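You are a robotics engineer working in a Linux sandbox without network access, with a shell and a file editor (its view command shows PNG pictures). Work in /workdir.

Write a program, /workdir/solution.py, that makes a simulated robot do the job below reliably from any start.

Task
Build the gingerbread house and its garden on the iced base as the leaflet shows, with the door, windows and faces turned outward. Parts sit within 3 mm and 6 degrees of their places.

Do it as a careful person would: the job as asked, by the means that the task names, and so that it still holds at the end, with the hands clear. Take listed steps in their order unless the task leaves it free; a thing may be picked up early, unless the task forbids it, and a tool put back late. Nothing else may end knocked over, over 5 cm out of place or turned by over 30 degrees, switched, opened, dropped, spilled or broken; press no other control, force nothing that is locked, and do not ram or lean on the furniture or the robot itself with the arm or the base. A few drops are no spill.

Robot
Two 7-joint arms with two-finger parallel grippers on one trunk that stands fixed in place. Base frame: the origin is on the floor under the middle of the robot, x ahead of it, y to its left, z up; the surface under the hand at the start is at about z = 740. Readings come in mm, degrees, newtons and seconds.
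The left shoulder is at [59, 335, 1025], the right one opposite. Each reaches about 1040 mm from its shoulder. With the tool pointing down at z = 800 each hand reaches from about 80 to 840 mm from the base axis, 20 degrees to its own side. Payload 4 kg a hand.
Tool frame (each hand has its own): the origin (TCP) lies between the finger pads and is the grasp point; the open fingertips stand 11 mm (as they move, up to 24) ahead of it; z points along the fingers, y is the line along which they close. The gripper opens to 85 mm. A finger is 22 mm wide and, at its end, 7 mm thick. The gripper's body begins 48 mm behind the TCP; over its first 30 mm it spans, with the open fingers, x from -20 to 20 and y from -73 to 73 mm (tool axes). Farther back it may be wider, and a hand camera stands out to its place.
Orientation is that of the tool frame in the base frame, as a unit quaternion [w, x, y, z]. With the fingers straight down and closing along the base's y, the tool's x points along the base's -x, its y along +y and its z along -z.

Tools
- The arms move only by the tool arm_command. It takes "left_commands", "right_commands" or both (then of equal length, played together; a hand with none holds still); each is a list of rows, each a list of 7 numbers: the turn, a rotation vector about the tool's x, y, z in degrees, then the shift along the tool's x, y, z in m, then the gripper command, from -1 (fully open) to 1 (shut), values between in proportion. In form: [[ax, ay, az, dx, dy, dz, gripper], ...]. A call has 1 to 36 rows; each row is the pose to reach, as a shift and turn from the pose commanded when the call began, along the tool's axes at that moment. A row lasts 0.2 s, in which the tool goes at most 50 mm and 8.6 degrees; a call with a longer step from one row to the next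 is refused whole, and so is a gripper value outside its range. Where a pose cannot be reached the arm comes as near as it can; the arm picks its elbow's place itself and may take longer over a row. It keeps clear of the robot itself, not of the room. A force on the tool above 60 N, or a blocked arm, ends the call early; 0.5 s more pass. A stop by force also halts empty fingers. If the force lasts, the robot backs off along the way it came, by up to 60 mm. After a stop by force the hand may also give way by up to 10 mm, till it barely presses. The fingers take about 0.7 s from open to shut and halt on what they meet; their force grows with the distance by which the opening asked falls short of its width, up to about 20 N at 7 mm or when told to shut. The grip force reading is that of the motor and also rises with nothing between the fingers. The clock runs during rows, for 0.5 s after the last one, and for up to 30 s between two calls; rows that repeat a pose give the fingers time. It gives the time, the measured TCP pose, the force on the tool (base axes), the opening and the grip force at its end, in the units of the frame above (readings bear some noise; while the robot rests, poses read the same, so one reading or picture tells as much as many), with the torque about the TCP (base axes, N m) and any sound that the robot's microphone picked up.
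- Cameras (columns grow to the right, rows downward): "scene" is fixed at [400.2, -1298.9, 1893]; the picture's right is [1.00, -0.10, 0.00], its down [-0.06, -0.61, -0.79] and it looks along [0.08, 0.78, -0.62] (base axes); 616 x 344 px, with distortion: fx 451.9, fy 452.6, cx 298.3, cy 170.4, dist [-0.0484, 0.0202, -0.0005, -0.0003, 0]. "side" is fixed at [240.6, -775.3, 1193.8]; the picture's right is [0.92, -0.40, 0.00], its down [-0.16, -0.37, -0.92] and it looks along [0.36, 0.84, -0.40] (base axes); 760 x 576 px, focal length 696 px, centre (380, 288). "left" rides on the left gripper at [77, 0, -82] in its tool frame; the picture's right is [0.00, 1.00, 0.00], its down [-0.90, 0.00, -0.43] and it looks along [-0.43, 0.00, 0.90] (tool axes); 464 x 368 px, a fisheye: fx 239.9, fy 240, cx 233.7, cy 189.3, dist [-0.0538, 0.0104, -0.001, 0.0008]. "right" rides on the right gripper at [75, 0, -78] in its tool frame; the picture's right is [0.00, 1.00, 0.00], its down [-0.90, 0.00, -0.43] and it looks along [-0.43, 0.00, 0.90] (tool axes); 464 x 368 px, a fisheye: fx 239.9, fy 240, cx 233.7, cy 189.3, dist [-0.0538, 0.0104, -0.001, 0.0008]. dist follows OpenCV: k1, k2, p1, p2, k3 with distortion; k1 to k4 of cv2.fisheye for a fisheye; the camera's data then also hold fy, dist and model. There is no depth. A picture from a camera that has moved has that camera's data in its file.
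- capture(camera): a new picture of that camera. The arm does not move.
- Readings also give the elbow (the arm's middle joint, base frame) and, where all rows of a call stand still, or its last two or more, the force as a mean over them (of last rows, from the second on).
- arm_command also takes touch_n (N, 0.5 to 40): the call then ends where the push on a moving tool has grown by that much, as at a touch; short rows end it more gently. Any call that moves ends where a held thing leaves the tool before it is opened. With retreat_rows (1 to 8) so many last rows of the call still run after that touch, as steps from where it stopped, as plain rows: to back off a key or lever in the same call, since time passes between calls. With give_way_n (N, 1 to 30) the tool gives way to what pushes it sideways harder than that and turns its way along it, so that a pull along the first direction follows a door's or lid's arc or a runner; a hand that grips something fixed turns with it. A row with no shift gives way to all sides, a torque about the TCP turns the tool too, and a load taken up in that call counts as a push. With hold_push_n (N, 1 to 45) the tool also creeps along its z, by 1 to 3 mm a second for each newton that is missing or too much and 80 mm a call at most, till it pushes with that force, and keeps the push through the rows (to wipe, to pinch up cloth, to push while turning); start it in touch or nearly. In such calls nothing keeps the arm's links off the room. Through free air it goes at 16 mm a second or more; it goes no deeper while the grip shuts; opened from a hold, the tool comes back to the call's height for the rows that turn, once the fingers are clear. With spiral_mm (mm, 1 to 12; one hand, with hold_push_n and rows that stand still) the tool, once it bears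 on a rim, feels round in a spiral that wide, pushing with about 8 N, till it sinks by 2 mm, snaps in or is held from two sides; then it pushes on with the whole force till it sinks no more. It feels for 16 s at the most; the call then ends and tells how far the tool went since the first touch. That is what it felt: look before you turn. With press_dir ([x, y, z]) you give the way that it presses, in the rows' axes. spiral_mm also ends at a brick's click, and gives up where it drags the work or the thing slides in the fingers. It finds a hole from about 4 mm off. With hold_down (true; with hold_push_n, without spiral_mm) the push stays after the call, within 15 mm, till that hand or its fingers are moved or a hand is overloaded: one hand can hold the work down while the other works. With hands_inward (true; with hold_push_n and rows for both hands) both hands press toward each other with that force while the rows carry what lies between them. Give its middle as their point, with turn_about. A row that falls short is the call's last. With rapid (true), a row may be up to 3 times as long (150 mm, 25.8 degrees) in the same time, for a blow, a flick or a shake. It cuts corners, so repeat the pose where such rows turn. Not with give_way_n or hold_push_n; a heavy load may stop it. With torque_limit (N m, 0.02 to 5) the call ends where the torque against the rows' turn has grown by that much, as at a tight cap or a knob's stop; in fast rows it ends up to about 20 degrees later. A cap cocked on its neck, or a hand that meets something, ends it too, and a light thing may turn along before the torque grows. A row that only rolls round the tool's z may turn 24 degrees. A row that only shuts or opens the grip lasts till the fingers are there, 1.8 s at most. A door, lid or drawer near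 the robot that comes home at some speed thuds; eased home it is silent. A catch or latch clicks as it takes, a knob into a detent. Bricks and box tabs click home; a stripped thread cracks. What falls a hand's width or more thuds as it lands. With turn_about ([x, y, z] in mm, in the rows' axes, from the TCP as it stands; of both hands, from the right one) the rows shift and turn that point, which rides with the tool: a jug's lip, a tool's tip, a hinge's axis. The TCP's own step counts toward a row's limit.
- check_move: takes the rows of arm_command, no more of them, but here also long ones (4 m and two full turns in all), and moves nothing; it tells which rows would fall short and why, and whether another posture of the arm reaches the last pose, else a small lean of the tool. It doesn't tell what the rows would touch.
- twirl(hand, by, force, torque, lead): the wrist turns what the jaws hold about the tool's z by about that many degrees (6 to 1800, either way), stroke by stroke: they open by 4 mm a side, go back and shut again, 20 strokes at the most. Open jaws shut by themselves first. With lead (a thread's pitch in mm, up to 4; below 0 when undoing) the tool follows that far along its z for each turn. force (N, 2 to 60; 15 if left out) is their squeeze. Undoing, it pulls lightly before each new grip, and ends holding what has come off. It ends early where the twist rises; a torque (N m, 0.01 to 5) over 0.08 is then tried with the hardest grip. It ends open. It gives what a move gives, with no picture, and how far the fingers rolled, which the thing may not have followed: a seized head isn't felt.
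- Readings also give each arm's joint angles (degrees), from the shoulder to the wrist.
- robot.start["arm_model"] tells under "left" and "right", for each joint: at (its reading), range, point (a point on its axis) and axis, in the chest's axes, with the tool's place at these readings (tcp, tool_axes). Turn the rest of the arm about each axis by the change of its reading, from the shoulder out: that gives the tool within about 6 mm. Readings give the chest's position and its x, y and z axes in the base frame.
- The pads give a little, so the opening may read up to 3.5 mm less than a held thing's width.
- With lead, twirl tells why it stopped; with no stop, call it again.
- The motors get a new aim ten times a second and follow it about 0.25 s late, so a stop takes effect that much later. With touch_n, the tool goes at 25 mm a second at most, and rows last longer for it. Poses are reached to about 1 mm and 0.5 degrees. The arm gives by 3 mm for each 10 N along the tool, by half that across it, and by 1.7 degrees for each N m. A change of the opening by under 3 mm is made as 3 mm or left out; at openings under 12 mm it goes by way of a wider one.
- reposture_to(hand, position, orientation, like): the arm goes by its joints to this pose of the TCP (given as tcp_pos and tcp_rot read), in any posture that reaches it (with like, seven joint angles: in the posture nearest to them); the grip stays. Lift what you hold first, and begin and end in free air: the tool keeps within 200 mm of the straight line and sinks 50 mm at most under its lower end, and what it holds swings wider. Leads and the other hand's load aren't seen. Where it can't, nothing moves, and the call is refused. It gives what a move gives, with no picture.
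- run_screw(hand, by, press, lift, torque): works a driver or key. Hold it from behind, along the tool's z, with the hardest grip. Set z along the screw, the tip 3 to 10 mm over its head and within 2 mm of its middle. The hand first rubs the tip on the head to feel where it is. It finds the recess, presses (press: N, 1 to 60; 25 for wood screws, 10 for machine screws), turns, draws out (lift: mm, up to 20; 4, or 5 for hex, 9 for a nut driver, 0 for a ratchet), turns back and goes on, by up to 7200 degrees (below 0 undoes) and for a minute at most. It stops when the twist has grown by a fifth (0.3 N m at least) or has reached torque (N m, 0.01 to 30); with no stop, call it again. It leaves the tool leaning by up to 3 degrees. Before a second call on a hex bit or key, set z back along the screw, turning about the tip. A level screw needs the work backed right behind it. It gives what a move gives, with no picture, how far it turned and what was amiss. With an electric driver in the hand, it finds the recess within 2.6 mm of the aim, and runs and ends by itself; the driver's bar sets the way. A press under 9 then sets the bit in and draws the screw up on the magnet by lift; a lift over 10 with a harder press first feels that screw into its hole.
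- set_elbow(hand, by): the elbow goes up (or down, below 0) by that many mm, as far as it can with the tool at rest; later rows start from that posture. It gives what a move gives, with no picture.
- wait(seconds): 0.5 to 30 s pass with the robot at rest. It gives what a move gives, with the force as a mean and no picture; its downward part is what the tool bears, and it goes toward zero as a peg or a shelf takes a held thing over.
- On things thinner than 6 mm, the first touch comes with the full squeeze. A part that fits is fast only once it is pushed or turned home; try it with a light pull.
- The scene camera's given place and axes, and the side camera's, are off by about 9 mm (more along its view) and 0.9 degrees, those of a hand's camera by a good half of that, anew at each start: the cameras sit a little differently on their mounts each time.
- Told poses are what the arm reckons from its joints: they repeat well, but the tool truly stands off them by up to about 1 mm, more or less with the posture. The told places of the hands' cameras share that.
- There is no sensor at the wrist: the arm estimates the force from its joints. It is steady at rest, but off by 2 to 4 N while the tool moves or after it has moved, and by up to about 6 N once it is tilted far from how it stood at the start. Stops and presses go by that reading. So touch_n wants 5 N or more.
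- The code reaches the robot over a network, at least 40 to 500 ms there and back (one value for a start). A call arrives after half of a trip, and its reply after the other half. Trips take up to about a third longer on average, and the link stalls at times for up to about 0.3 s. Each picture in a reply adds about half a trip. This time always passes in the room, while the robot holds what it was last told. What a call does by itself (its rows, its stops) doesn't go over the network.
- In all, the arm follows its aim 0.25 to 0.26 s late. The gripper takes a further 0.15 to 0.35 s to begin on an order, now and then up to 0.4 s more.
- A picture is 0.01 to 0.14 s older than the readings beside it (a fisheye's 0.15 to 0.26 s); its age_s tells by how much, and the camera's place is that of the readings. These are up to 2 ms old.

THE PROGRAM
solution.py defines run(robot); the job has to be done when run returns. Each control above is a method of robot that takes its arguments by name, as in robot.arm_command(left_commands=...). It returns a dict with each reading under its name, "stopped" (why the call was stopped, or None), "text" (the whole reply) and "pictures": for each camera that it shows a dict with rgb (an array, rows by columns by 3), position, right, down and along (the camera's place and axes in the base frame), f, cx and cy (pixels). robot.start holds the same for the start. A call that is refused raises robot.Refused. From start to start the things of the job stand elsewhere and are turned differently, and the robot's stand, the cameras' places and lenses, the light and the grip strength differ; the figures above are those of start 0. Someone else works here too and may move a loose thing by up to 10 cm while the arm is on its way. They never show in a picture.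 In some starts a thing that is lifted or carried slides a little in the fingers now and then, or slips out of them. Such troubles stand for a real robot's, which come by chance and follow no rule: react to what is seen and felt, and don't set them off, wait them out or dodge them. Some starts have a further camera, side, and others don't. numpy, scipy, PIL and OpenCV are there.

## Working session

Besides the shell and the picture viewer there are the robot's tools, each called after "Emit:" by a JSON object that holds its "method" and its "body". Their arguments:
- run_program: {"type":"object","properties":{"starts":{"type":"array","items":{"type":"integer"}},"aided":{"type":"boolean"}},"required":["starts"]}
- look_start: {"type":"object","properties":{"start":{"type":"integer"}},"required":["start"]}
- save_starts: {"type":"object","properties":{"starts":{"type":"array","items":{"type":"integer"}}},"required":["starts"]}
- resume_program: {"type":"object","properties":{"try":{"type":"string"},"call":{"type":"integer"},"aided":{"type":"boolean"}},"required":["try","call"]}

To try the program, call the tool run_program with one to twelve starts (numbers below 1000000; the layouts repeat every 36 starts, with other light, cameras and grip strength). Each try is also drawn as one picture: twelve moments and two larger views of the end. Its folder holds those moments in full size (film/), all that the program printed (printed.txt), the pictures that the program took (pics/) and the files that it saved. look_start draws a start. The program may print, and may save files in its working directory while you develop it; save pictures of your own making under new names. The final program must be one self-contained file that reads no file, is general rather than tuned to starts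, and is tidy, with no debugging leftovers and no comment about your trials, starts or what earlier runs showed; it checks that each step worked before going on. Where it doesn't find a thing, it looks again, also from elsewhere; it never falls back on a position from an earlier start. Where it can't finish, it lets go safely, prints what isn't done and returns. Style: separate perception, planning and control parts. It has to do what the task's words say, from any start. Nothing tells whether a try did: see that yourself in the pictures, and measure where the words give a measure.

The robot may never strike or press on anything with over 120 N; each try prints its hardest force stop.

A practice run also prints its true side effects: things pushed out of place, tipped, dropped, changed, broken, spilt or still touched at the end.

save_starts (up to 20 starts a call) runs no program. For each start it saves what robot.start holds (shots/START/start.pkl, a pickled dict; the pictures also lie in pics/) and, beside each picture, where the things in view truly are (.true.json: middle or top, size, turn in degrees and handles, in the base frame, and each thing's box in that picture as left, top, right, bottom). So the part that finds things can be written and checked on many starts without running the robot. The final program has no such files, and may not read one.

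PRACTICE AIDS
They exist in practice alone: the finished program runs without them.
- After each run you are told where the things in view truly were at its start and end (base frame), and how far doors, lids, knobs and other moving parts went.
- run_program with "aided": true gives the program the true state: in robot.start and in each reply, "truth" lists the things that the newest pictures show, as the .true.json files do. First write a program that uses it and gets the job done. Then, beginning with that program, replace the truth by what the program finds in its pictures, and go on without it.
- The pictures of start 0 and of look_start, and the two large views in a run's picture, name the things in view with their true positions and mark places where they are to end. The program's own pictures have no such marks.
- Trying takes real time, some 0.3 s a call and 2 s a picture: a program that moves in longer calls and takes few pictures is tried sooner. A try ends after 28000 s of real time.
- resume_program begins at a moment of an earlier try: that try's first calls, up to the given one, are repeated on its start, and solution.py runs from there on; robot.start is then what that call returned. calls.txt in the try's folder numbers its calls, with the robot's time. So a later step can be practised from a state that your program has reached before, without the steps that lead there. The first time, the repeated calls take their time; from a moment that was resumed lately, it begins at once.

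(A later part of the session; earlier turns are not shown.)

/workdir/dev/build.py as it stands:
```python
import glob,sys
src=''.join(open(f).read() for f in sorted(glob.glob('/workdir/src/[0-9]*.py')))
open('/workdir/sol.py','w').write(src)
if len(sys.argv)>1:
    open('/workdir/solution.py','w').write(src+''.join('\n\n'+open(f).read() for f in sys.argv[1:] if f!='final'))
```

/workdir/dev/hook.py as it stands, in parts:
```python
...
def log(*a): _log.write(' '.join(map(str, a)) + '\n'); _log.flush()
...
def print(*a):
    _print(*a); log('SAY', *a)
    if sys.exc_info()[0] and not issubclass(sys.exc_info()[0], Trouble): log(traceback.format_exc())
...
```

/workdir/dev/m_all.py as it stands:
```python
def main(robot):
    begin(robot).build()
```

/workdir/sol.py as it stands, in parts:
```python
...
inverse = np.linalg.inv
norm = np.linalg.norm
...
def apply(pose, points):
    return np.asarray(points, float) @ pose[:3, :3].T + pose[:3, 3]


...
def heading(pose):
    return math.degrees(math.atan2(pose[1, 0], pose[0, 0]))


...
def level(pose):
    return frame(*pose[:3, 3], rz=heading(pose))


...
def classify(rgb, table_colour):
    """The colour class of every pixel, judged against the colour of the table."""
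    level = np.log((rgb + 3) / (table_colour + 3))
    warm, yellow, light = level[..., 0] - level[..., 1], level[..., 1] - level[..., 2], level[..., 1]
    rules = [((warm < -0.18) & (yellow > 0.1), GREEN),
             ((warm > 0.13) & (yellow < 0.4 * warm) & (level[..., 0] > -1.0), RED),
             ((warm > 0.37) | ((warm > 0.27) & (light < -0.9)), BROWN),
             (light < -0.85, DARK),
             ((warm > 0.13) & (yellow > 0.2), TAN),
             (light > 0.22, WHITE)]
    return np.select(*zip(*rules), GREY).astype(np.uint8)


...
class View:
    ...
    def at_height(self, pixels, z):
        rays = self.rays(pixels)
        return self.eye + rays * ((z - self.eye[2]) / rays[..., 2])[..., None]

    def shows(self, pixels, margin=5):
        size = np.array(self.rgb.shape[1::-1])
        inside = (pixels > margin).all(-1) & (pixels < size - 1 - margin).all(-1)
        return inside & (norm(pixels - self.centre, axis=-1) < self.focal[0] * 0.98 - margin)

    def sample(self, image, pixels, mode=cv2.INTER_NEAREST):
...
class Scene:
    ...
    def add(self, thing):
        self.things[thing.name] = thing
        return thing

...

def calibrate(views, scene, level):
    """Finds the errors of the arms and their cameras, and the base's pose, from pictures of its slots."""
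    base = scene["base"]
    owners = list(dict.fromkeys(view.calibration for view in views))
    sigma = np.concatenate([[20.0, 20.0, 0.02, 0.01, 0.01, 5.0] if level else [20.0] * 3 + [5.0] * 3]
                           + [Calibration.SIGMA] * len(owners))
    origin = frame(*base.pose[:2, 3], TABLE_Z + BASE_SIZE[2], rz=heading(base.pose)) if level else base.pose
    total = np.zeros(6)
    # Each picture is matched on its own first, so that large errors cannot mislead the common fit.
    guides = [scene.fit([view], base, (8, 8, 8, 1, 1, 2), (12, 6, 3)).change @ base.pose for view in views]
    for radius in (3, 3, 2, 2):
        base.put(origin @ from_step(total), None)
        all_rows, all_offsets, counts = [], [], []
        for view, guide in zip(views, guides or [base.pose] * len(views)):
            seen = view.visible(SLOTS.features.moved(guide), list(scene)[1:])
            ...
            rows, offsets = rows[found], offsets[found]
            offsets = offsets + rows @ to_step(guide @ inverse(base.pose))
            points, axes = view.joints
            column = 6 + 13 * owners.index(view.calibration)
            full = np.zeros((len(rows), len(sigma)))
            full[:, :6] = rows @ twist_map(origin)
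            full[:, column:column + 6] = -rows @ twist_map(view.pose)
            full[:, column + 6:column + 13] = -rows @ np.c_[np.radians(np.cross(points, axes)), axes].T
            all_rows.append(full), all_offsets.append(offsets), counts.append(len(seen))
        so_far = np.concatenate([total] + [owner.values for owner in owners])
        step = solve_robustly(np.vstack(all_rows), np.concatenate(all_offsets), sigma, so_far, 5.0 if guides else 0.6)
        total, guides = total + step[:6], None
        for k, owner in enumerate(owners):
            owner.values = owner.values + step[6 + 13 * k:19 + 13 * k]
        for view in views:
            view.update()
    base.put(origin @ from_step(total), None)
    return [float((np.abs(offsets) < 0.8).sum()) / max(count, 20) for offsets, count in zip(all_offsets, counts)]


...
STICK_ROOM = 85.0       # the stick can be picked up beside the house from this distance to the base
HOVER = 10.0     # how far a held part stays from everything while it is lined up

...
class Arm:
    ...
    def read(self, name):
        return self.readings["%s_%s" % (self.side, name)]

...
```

```bash
cd /workdir && sed -n 331,640p src/3_perception.py
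```

```text
            view.update()
    base.put(origin @ from_step(total), None)
    return [float((np.abs(offsets) < 0.8).sum()) / max(count, 20) for offsets, count in zip(all_offsets, counts)]


def find_rectangles(view, size, wanted, unwanted, angles):
    """Poses of the likeliest level rectangles of a colour."""
    spacing = 4.0
    grid = plan_grid(WORK_AREA, spacing, TABLE_Z + size[2])
    labels = view.labels_at(grid)
    evidence = (labels & wanted > 0).astype(np.float32) - (labels & unwanted > 0)
    half = int(math.hypot(*size[:2]) / 2 / spacing) + 6
    x, y = np.mgrid[-half:half + 1, -half:half + 1] * spacing
    scores = []
    for angle in angles:
        c, s = direction(angle)[:2]
        beyond = np.maximum(np.abs(c * x + s * y) - size[0] / 2, np.abs(c * y - s * x) - size[1] / 2)
        inside, ring = beyond < 0, (beyond >= 0) & (beyond < 18)
        kernel = (inside / inside.sum() - 0.6 * ring / ring.sum()).astype(np.float32)
        scores.append(cv2.filter2D(evidence, -1, kernel, borderType=cv2.BORDER_CONSTANT))
    best, turn, poses = np.max(scores, axis=0), np.argmax(scores, axis=0), []
    while len(poses) < 8 and best.max() > 0.45:
        cell = np.unravel_index(best.argmax(), best.shape)
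        poses.append(frame(*grid[cell], rz=angles[turn[cell]]))
        best[norm(grid - grid[cell], axis=2) < max(min(size[:2]) * 0.9, 80)] = 0
    return poses


def supports(scene, model):
    """The boards on which a thing may have come to lie."""
    models = {ROOF: (BASE, RACK), STICK: (BASE, RACK, ROOF)}.get(model, ())
    return [thing for thing in scene if thing.model in models and thing.parent is None]


def ground(boards, points):
    """The height above the table of what lies under each point."""
    heights = np.zeros(len(points))
    for board in boards:
        over = (np.abs(apply(inverse(level(board.pose)), points)) < board.model.bounds[1] - 2)[:, :2].all(1)
        heights = np.maximum(heights, over * BOARD_HEIGHTS[board.model])
    return heights


def resting_poses(scene, model, pose):
    """How a thing may lie there: level on the table, on a board or across its edge."""
    flat, planes = on_table(model, pose), {(0.0, 0.0, 0.0)}
    underside = plan_grid(model.bounds.T[:2] + (0, 1), 4.0, 1.0).reshape(-1, 3)
    heights = ground(supports(scene, model), apply(flat, underside))
    for x, y in circle(0, 0, 8, 4) * int(heights.any()):
        planes.add(tuple(linprog((x, y, 1), -underside, -heights, bounds=(None, None)).x.round(3)))
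    return [flat @ frame(z=z, rx=math.degrees(b), ry=-math.degrees(a)) for a, b, z in planes]


def best_fit(fits):
    return max(fits, key=lambda fit: fit.hits / (fit.count + 100), default=Fit())


def locate(scene, views, thing):
    """Searches the pictures for a thing on the table, and moves it there. Tells whether it was found."""
    *footprint, turns = FOOTPRINTS[thing.model]
    others = scene.cloud(without=scene.family(thing) + supports(scene, thing.model) + [scene["peppermint stick"]])
    sigma = {BASE: (15, 15, 6, 3, 3, 5), LEAFLET: (15, 15, 0.1, 0.1, 0.1, 3)}.get(thing.model, (15, 15, 4, 0.7, 0.7, 5))
    fits = []
    for view in views:
        for pose, turn in itertools.product(find_rectangles(view, *footprint), turns):
            if (norm(others - pose[:3, 3], axis=1) > 30).all():
                for start in resting_poses(scene, thing.model, pose @ frame(rz=turn)):
                    in_line = shifted(start, view.at_height(view.project(pose[:3, 3]), max(start[2, 3], pose[2, 3])) - pose[:3, 3])
                    in_line[2] = start[2]
                    fits.append(scene.fit([view], thing, sigma, (10, 5, 3, 2), start=in_line @ inverse(thing.pose)))
    best = best_fit(fits)
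    if best.hits >= 40 and best.score > 0.5:
        thing.correct(best.change)
        return True
    return False


def confirm(scene, views, thing):
    """Refits a thing that lies on the table. Tells whether it is about where it was thought to be."""
    members = [member for member in scene.family(thing) if member.model not in (CANE, STICK)]
    fit = best_fit(scene.fit(views, thing, FLAT, (10, 5, 3, 2), None, start @ inverse(thing.pose), members)
                   for start in resting_poses(scene, thing.model, thing.pose) + [thing.pose] * (thing.model is ROOF))
    if fit.score > 0.5:
        thing.correct(fit.change)
    return fit.score > 0.5


def register(scene, view):
    """Refits the base, which may have slid, to one picture, and so takes up the arm's error there. False if it is gone."""
    base = scene["base"]
    tight, loose = (scene.fit([view], base, sigma, radii, members=[base])
                    for sigma, radii in ((STEADY, (4, 2, 2)), (FLAT, (12, 6, 3, 2))))
    fit = loose if loose.score > 0.5 and loose.hits > 1.3 * tight.hits + 15 else tight
    if fit.score > 0.3:
        base.correct(fit.change)
    return fit.score > 0.3 or fit.count < 40


def measure(scene, view, part, sigma, about=None, starts=(np.eye(4),), least=0.4):
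    """Refits a part, from the best of some motions to try first. Tells whether it was seen."""
    fit = best_fit(scene.fit([view], part, sigma, (12, 6, 3, 2), about, start) for start in starts)
    if fit.score > least:
        part.correct(fit.change)
    if part.model is STICK:
        part.put(align_stick(view, part.pose), part.parent)
    return fit.score > least


def measure_in_hand(scene, view, part, tool):
    """Refits a held part, also one that has swung about the line along which the fingers close."""
    pads = tool @ frame(z=12)
    if part.model in ROD_IN_HAND:
        measure(scene, view, part, ROD_IN_HAND[part.model], pads, least=0.25)
    elif not measure(scene, view, part, IN_HAND, pads):
        measure(scene, view, part, IN_HAND, pads, [pads @ frame(ry=swing) @ inverse(pads) for swing in range(-24, 25, 8)])


def measure_rise(scene, view, part):
    """Refits a held part that may have been pushed up between the fingers. Tells whether it was seen."""
    return measure(scene, view, part, UPWARD, None, [frame(*part.pose[:3, 2] * rise) for rise in (0, 6, 12)], 0.25)


def measure_edge_on(scene, view, part, tool, slides):
    """Finds how a cookie has slid in its plane between the fingers, from where its brown ends in the picture."""
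    fan = view.eye + np.array([(-math.sin(angle), 0, math.cos(angle)) for angle in np.arange(-0.3, 1.3, 0.002)]) @ tool[:3, :3].T * 140
    flat = apply(inverse(part.pose), fan) * (1, 0, 1)
    rays = apply(part.pose, np.r_[flat - (0, 1, 0), flat + (0, 1, 0)]) - view.eye
    labels, own = view.labels_at(view.eye + rays[None])[0], BROWN | GREEN
    behind, colours = first_hits(solids_of(thing for thing in scene if thing is not part), view.eye, rays)
    evidence = ((labels & own > 0) & (colours & own == 0)) * 1.0 - (labels & PALE > 0)
    evidence = np.maximum(evidence, np.roll(evidence, -2))      # a blurred edge looks pale a little too early

    def worth(slide):
        covered = first_hits(solids_of([part]), view.eye - part.pose[:3, :3] @ slide, rays)[0] < behind
        return evidence[covered].sum() - np.abs(slide) @ (2.0, 0, 1.5)

    part.put(part.pose @ frame(*max(slides, key=worth)), part.parent)


def measure_stem(scene, view, cane):
    """Finds how a held cane has turned about its hook, from its pink and from how it covers the dark holes in the base."""
    base = scene["base"].pose
    pixels = view.project(apply(cane.pose, (0, 0, -TAB_DEPTH))).round() + np.mgrid[-22:23, -22:23].reshape(2, -1).T
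    ground = apply(inverse(base), view.at_height(pixels, base[2, 3]))
    over_hole = np.min([norm(ground - (x, CANE_Y, 0), axis=1) for x in CANE_X], axis=0) < 4.8
    red, green, _ = view.sample(view.rgb, pixels[None])[0].T
    dark, rays = view.sample(view.labels, pixels[None])[0] & (BROWN | DARK | TAN) > 0, view.rays(pixels)
    pink = (red - green) / (red + green + 1)
    evidence = np.where(over_hole, 1 - 2.0 * dark, np.clip(8 * ~dark * (pink - np.median(pink[~dark])) - 0.15, -0.15, 0.3))

    def pose(turn):
        return cane.pose @ frame(*HOOK, *turn) @ inverse(frame(*HOOK))

    def worth(turn):
        return evidence[np.isfinite(CANE.solids[0].entry(pose(turn), view.eye, rays))].sum() - 0.5 * norm(turn)

    best = np.zeros(2)
    for step in (1.5, 0.3):
        best = max(best + step * np.mgrid[-5:6, -5:6].reshape(2, -1).T, key=worth)
    cane.put(pose(best), cane.parent)


def red_patches(view):
    """The pixels of each red patch that is seen from above."""
    red = cv2.morphologyEx(np.uint8(view.labels == RED), cv2.MORPH_CLOSE, np.ones((3, 3)))
    count, patches = cv2.connectedComponents(red)
    for k in range(1, count):
        pixels = np.argwhere(patches == k)[:, ::-1].astype(float)
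        pixels = pixels[view.shows(pixels) & (view.rays(pixels)[:, 2] < -0.4)]
        if len(pixels) >= 20:
            yield pixels


def stray_knobs(view, known):
    """For each round red patch that no known thing explains: the points at which it may be a roof's knob."""
    for pixels in red_patches(view):
        narrow, wide = 4 * np.sqrt(np.linalg.eigvalsh(np.cov(pixels.T)).clip(1))
        if wide < 2 * narrow and (view.first_hits(known, view.rays(pixels))[1] & RED > 0).mean() < 0.4:
            distances = 2 * KNOB_RADIUS * view.focal[0] / narrow * np.arange(0.8, 1.3, 0.04)
            points = view.eye + np.outer(distances, view.rays(pixels.mean(0)))
            yield [point for point in points if in_work_area(point) and 8 < point[2] - TABLE_Z < 170]


def find_roof(scene, view, roof):
    """The pose of a roof that lies or leans anywhere, from its knob and the brown around that; None if it is not seen."""
    known = [thing for thing in scene if thing is not roof]
    pixels = np.stack(np.meshgrid(*(np.arange(0.0, size, 3) for size in view.labels.shape[::-1])), -1)
    expected = view.first_hits(known, view.rays(pixels).reshape(-1, 3))[1].reshape(pixels.shape[:2])
    brown = cv2.morphologyEx(np.uint8(view.labels & (BROWN | RED) > 0), cv2.MORPH_CLOSE, np.ones((7, 7)))[::3, ::3]
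    evidence = np.where(brown, np.where(expected & BROWN, 0.3, 1.0), -1.0) * view.shows(pixels) * (expected != DARK)
    attitudes = np.array([from_step(np.r_[0, 0, 0, direction(way) * tilt]) @ frame(rz=turn, z=-17) for tilt in range(0, 73, 12)
                          for way in np.linspace(0, 360, 1 + tilt // 2, False) for turn in range(0, 180, 10)])
    plate = plan_grid(((-48, 49), (-72, 73)), 12, ROOF_SIZE[2]).reshape(-1, 3) @ attitudes[:, :3, :3].transpose(0, 2, 1) + attitudes[:, None, :3, 3]

    def likeliest(knob):
        sight = view.eye - knob
        worth = view.sample(evidence, view.project(knob + plate) / 3).sum(1) * (attitudes[:, :3, 2] @ sight) / norm(sight) ** 3
        worth *= (knob + plate)[..., 2].min(1) > TABLE_Z - 5
        return [(worth[k], shifted(attitudes[k], knob)) for k in np.argsort(-worth)[:3] if worth[k] > 0]

    starts = [pose @ frame(rz=turn) for knobs in stray_knobs(view, known) for turn in (0, 180)
              for _, pose in sorted(itertools.chain(*map(likeliest, knobs)), key=lambda entry: -entry[0])[:6]]
    best = best_fit(scene.fit([view], roof, ANYHOW, (10, 7, 5, 3, 2), start=start @ inverse(roof.pose)) for start in starts)
    return best.change @ roof.pose if best.hits >= 40 and best.score > 0.5 else None


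def red_streaks(scene, view):
    """For each straight red streak that no known thing explains: its length and the pixels at its two ends."""
    things = [thing for thing in scene if thing.model not in (BASE, RACK, STICK)]
    for pixels in red_patches(view):
        if np.isfinite(view.first_hits(things, view.rays(pixels))[0]).mean() < 0.4:
            points = view.at_height(pixels, TABLE_Z + 10)
            middle = points.mean(0)
            axes = np.linalg.svd(points - middle, full_matrices=False)[2]
            along, across = axes[:2] @ (points - middle).T
            if across.std() < min(8.0, np.ptp(along) / 5) and in_work_area(middle):
                yield np.ptp(along), view.project(middle + np.outer([along.min(), along.max()], axes[0]))


def resting_heights(scene, ends):
    """The heights of a stick's ends as it lies on the table, on boards or across their edges."""
    shares = np.linspace((1, 0), (0, 1), 51)
    return TABLE_Z + STICK_RADIUS + linprog((1, 1), -shares, -ground(supports(scene, STICK), shares @ ends)).x


def align_stick(view, pose):
    """The stick's pose, moved along itself to where its stripes end. An end that is seen askew counts for less."""
    shifts, half, eye = np.arange(-30, 30, 0.25), STICK_LENGTH / 2, apply(inverse(pose), view.eye)
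    side, worth = unit(np.cross(eye, (1, 0, 0))), -20 * np.abs(shifts)
    for end, across in itertools.product((-1, 1), range(-6, 7)):
        slope = (half - end * eye[0]) / norm(eye[1:])
        rim = half + slope * math.sqrt(max(STICK_RADIUS ** 2 - across ** 2, 0))
        along = shifts[:, None] + end * (rim + np.array([-2, -1, 1, 2]))
        pixels = view.project(apply(pose, along[..., None] * (1, 0, 0) + side * across))
        red, green, blue = view.sample(view.rgb, pixels, cv2.INTER_LINEAR).transpose(2, 0, 1)
        stripes = np.maximum(red - green - 2 * np.abs(green - blue), 0) + red / 4 * (abs(across) < 3)
        worth += stripes @ (1, 1, -1, -1) * view.shows(pixels).all(1) / (1 + slope ** 2) ** 2
    return pose @ frame(shifts[worth.argmax()])


def stick_axis(pose, share=1.0, count=15):
    return apply(pose, np.outer(np.linspace(-share, share, count), (STICK_LENGTH / 2, 0, 0)))


def lies_on_stick(base):
    return slant(base.pose) > 0.8


def hidden_sticks(bases):
    """Where the stick may lie under the base, as points along it, and how well each place explains the poses that the base has had.

    A base that rests on the table and on the stick is tilted so that its middle is as low as it can be.
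    """
    half = np.array(BASE_SIZE[:2]) / 2 - 2
    middles = apply(level(bases[-1]), plan_grid(((-220, 221), (-180, 181)), 12, 0)).reshape(-1, 1, 1, 3)
    sticks = (middles + [stick_axis(frame(rz=turn)) for turn in range(0, 180, 12)]).reshape(-1, 15, 3)
    weights = np.ones(len(sticks))
    for pose in bases[::-1]:
        points = apply(inverse(level(pose)), sticks)[..., :2]
        lifts = np.where((np.abs(points) < half).all(-1), 2 * STICK_RADIUS, -99)
        slope = -(inverse(level(pose)) @ pose)[:2, 2]
        heights = [np.maximum((lifts - points @ tried).max(1), np.abs(tried) @ half)
                   for tried in slope + np.array(circle(0, 0, 0.008, 8) + circle(0, 0, 0.025, 8) + [(0, 0)])]
        weights *= np.exp(-((heights[-1] - np.min(heights, axis=0)) / 0.5) ** 2) + 0.01 * (pose is not bases[-1])
        sticks, weights = sticks[weights > weights.max() / 300], weights[weights > weights.max() / 300]
    return sticks, weights / weights.sum()


def find_trapped_stick(scene, views):
    """The pose of the stick from the longest streak that comes out from under the base, or None."""
    def outside(point):
        return margin(BASE, scene["base"].pose, point[None])

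    found = []
    for view in views:
        for length, pixels in red_streaks(scene, view):
            inner, outer = sorted(view.at_height(pixels, TABLE_Z + STICK_RADIUS), key=outside)
            if 45 < length < 1.1 * STICK_LENGTH and outside(inner) < 25 and outside(outer) > 5:
                found.append((length, along_line(outer, outer - inner) @ frame(-STICK_LENGTH / 2)))
    return max(found, key=lambda entry: entry[0], default=(0, None))[1]


def find_stick(scene, views):
    """The pose of the stick from the nearest picture that shows all of it lying, or None."""
    found, things = [], [thing for thing in scene if thing.model not in (BASE, RACK, STICK)]
    for view in views:
        for length, pixels in red_streaks(scene, view):
            if 0.62 < length / STICK_LENGTH < 1.25:
                ends = view.at_height(pixels, TABLE_Z + 13)
                for _ in range(3):
                    ends = view.at_height(view.project(ends), resting_heights(scene, ends))
                    pose = align_stick(view, along_line(ends.mean(0), ends[1] - ends[0]))
                    ends = stick_axis(pose, count=2)
                whole, middle = stick_axis(pose, 1.06), stick_axis(pose, 0.85)
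                hits = np.r_[view.first_hits([], whole - view.eye)[0], view.first_hits(things, middle - view.eye)[0]]
                if view.shows(view.project(whole)).all() and (hits > 1).all():
                    found.append((norm(view.eye - pose[:3, 3]), pose))
    return min(found, key=lambda entry: entry[0], default=(0, None))[1]
```

```bash
cd /workdir && cat > dev/ed42.py <<'E'
from dev.ed import *
sub(3,'''    level = np.log((rgb + 3) / (table_colour + 3))
    warm, yellow, light = level[..., 0] - level[..., 1], level[..., 1] - level[..., 2], level[..., 1]
''','''    red, light, blue = np.moveaxis(np.log((rgb + 3) / (table_colour + 3)), -1, 0)
    warm, yellow = red - light, light - blue
''')
sub(3,'(level[..., 0] > -1.0)','(red > -1.0)')
sub(3,'def calibrate(views, scene, level):','def calibrate(views, scene, lies_flat):')
sub(3,'5.0] if level else [20.0]','5.0] if lies_flat else [20.0]')
sub(3,'rz=heading(base.pose)) if level else base.pose','rz=heading(base.pose)) if lies_flat else base.pose')
sub(3,'''    ground = apply(inverse(base), view.at_height(pixels, base[2, 3]))
    over_hole = np.min([norm(ground - ''','''    icing = apply(inverse(base), view.at_height(pixels, base[2, 3]))
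    over_hole = np.min([norm(icing - ''')
sub(3,'''    def shows(self, pixels, margin=5):
        size = np.array(self.rgb.shape[1::-1])
        inside = (pixels > margin).all(-1) & (pixels < size - 1 - margin).all(-1)
        return inside & (norm(pixels - self.centre, axis=-1) < self.focal[0] * 0.98 - margin)
''','''    def shows(self, pixels, border=5):
        size = np.array(self.rgb.shape[1::-1])
        inside = (pixels > border).all(-1) & (pixels < size - 1 - border).all(-1)
        return inside & (norm(pixels - self.centre, axis=-1) < self.focal[0] * 0.98 - border)
''')
sub(3,'''            all_rows.append(full), all_offsets.append(offsets), counts.append(len(seen))
''','''            all_rows.append(full)
            all_offsets.append(offsets)
            counts.append(len(seen))
''')
sub(4,'''HOVER = 10.0     # how''','''HOVER = 10.0            # how''')
E
python -m dev.ed42 && python dev/build.py dev/hook.py dev/m_all.py && python - <<'E'
import ast,re,collections
src=open('/workdir/sol.py').read(); t=ast.parse(src)
words=collections.Counter(re.findall(r'[A-Za-z_]\w*',src))
names=set()
for n in ast.walk(t):
    if isinstance(n,(ast.FunctionDef,ast.ClassDef)): names.add(n.name)
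    if isinstance(n,ast.Name) and isinstance(n.ctx,ast.Store): names.add(n.id)
    if isinstance(n,ast.Attribute) and isinstance(n.ctx,ast.Store): names.add(n.attr)
print([n for n in names if words[n]<2])
print(max(len(l) for l in src.split('\n')), sum(len(l)>130 for l in src.split('\n')))
top={n.name for n in t.body if isinstance(n,(ast.FunctionDef,ast.ClassDef))}|{'norm','inverse'}
for f in ast.walk(t):
    if isinstance(f,ast.FunctionDef):
        loc={a.arg for a in f.args.args}|{n.id for n in ast.walk(f) if isinstance(n,ast.Name) and isinstance(n.ctx,ast.Store)}
        if loc&top: print('shadow',f.name,loc&top)
        used={n.id for n in ast.walk(f) if isinstance(n,ast.Name) and isinstance(n.ctx,ast.Load)}
        un=[x for x in loc-used if x not in('_','self')]
        if un: print('unused',f.name,un)
E
python -c "import solution"
```

```text
['__add__', 'run', '__len__', '__iter__']
148 17
shadow hidden_sticks {'lifts'}
shadow __init__ {'around'}
```

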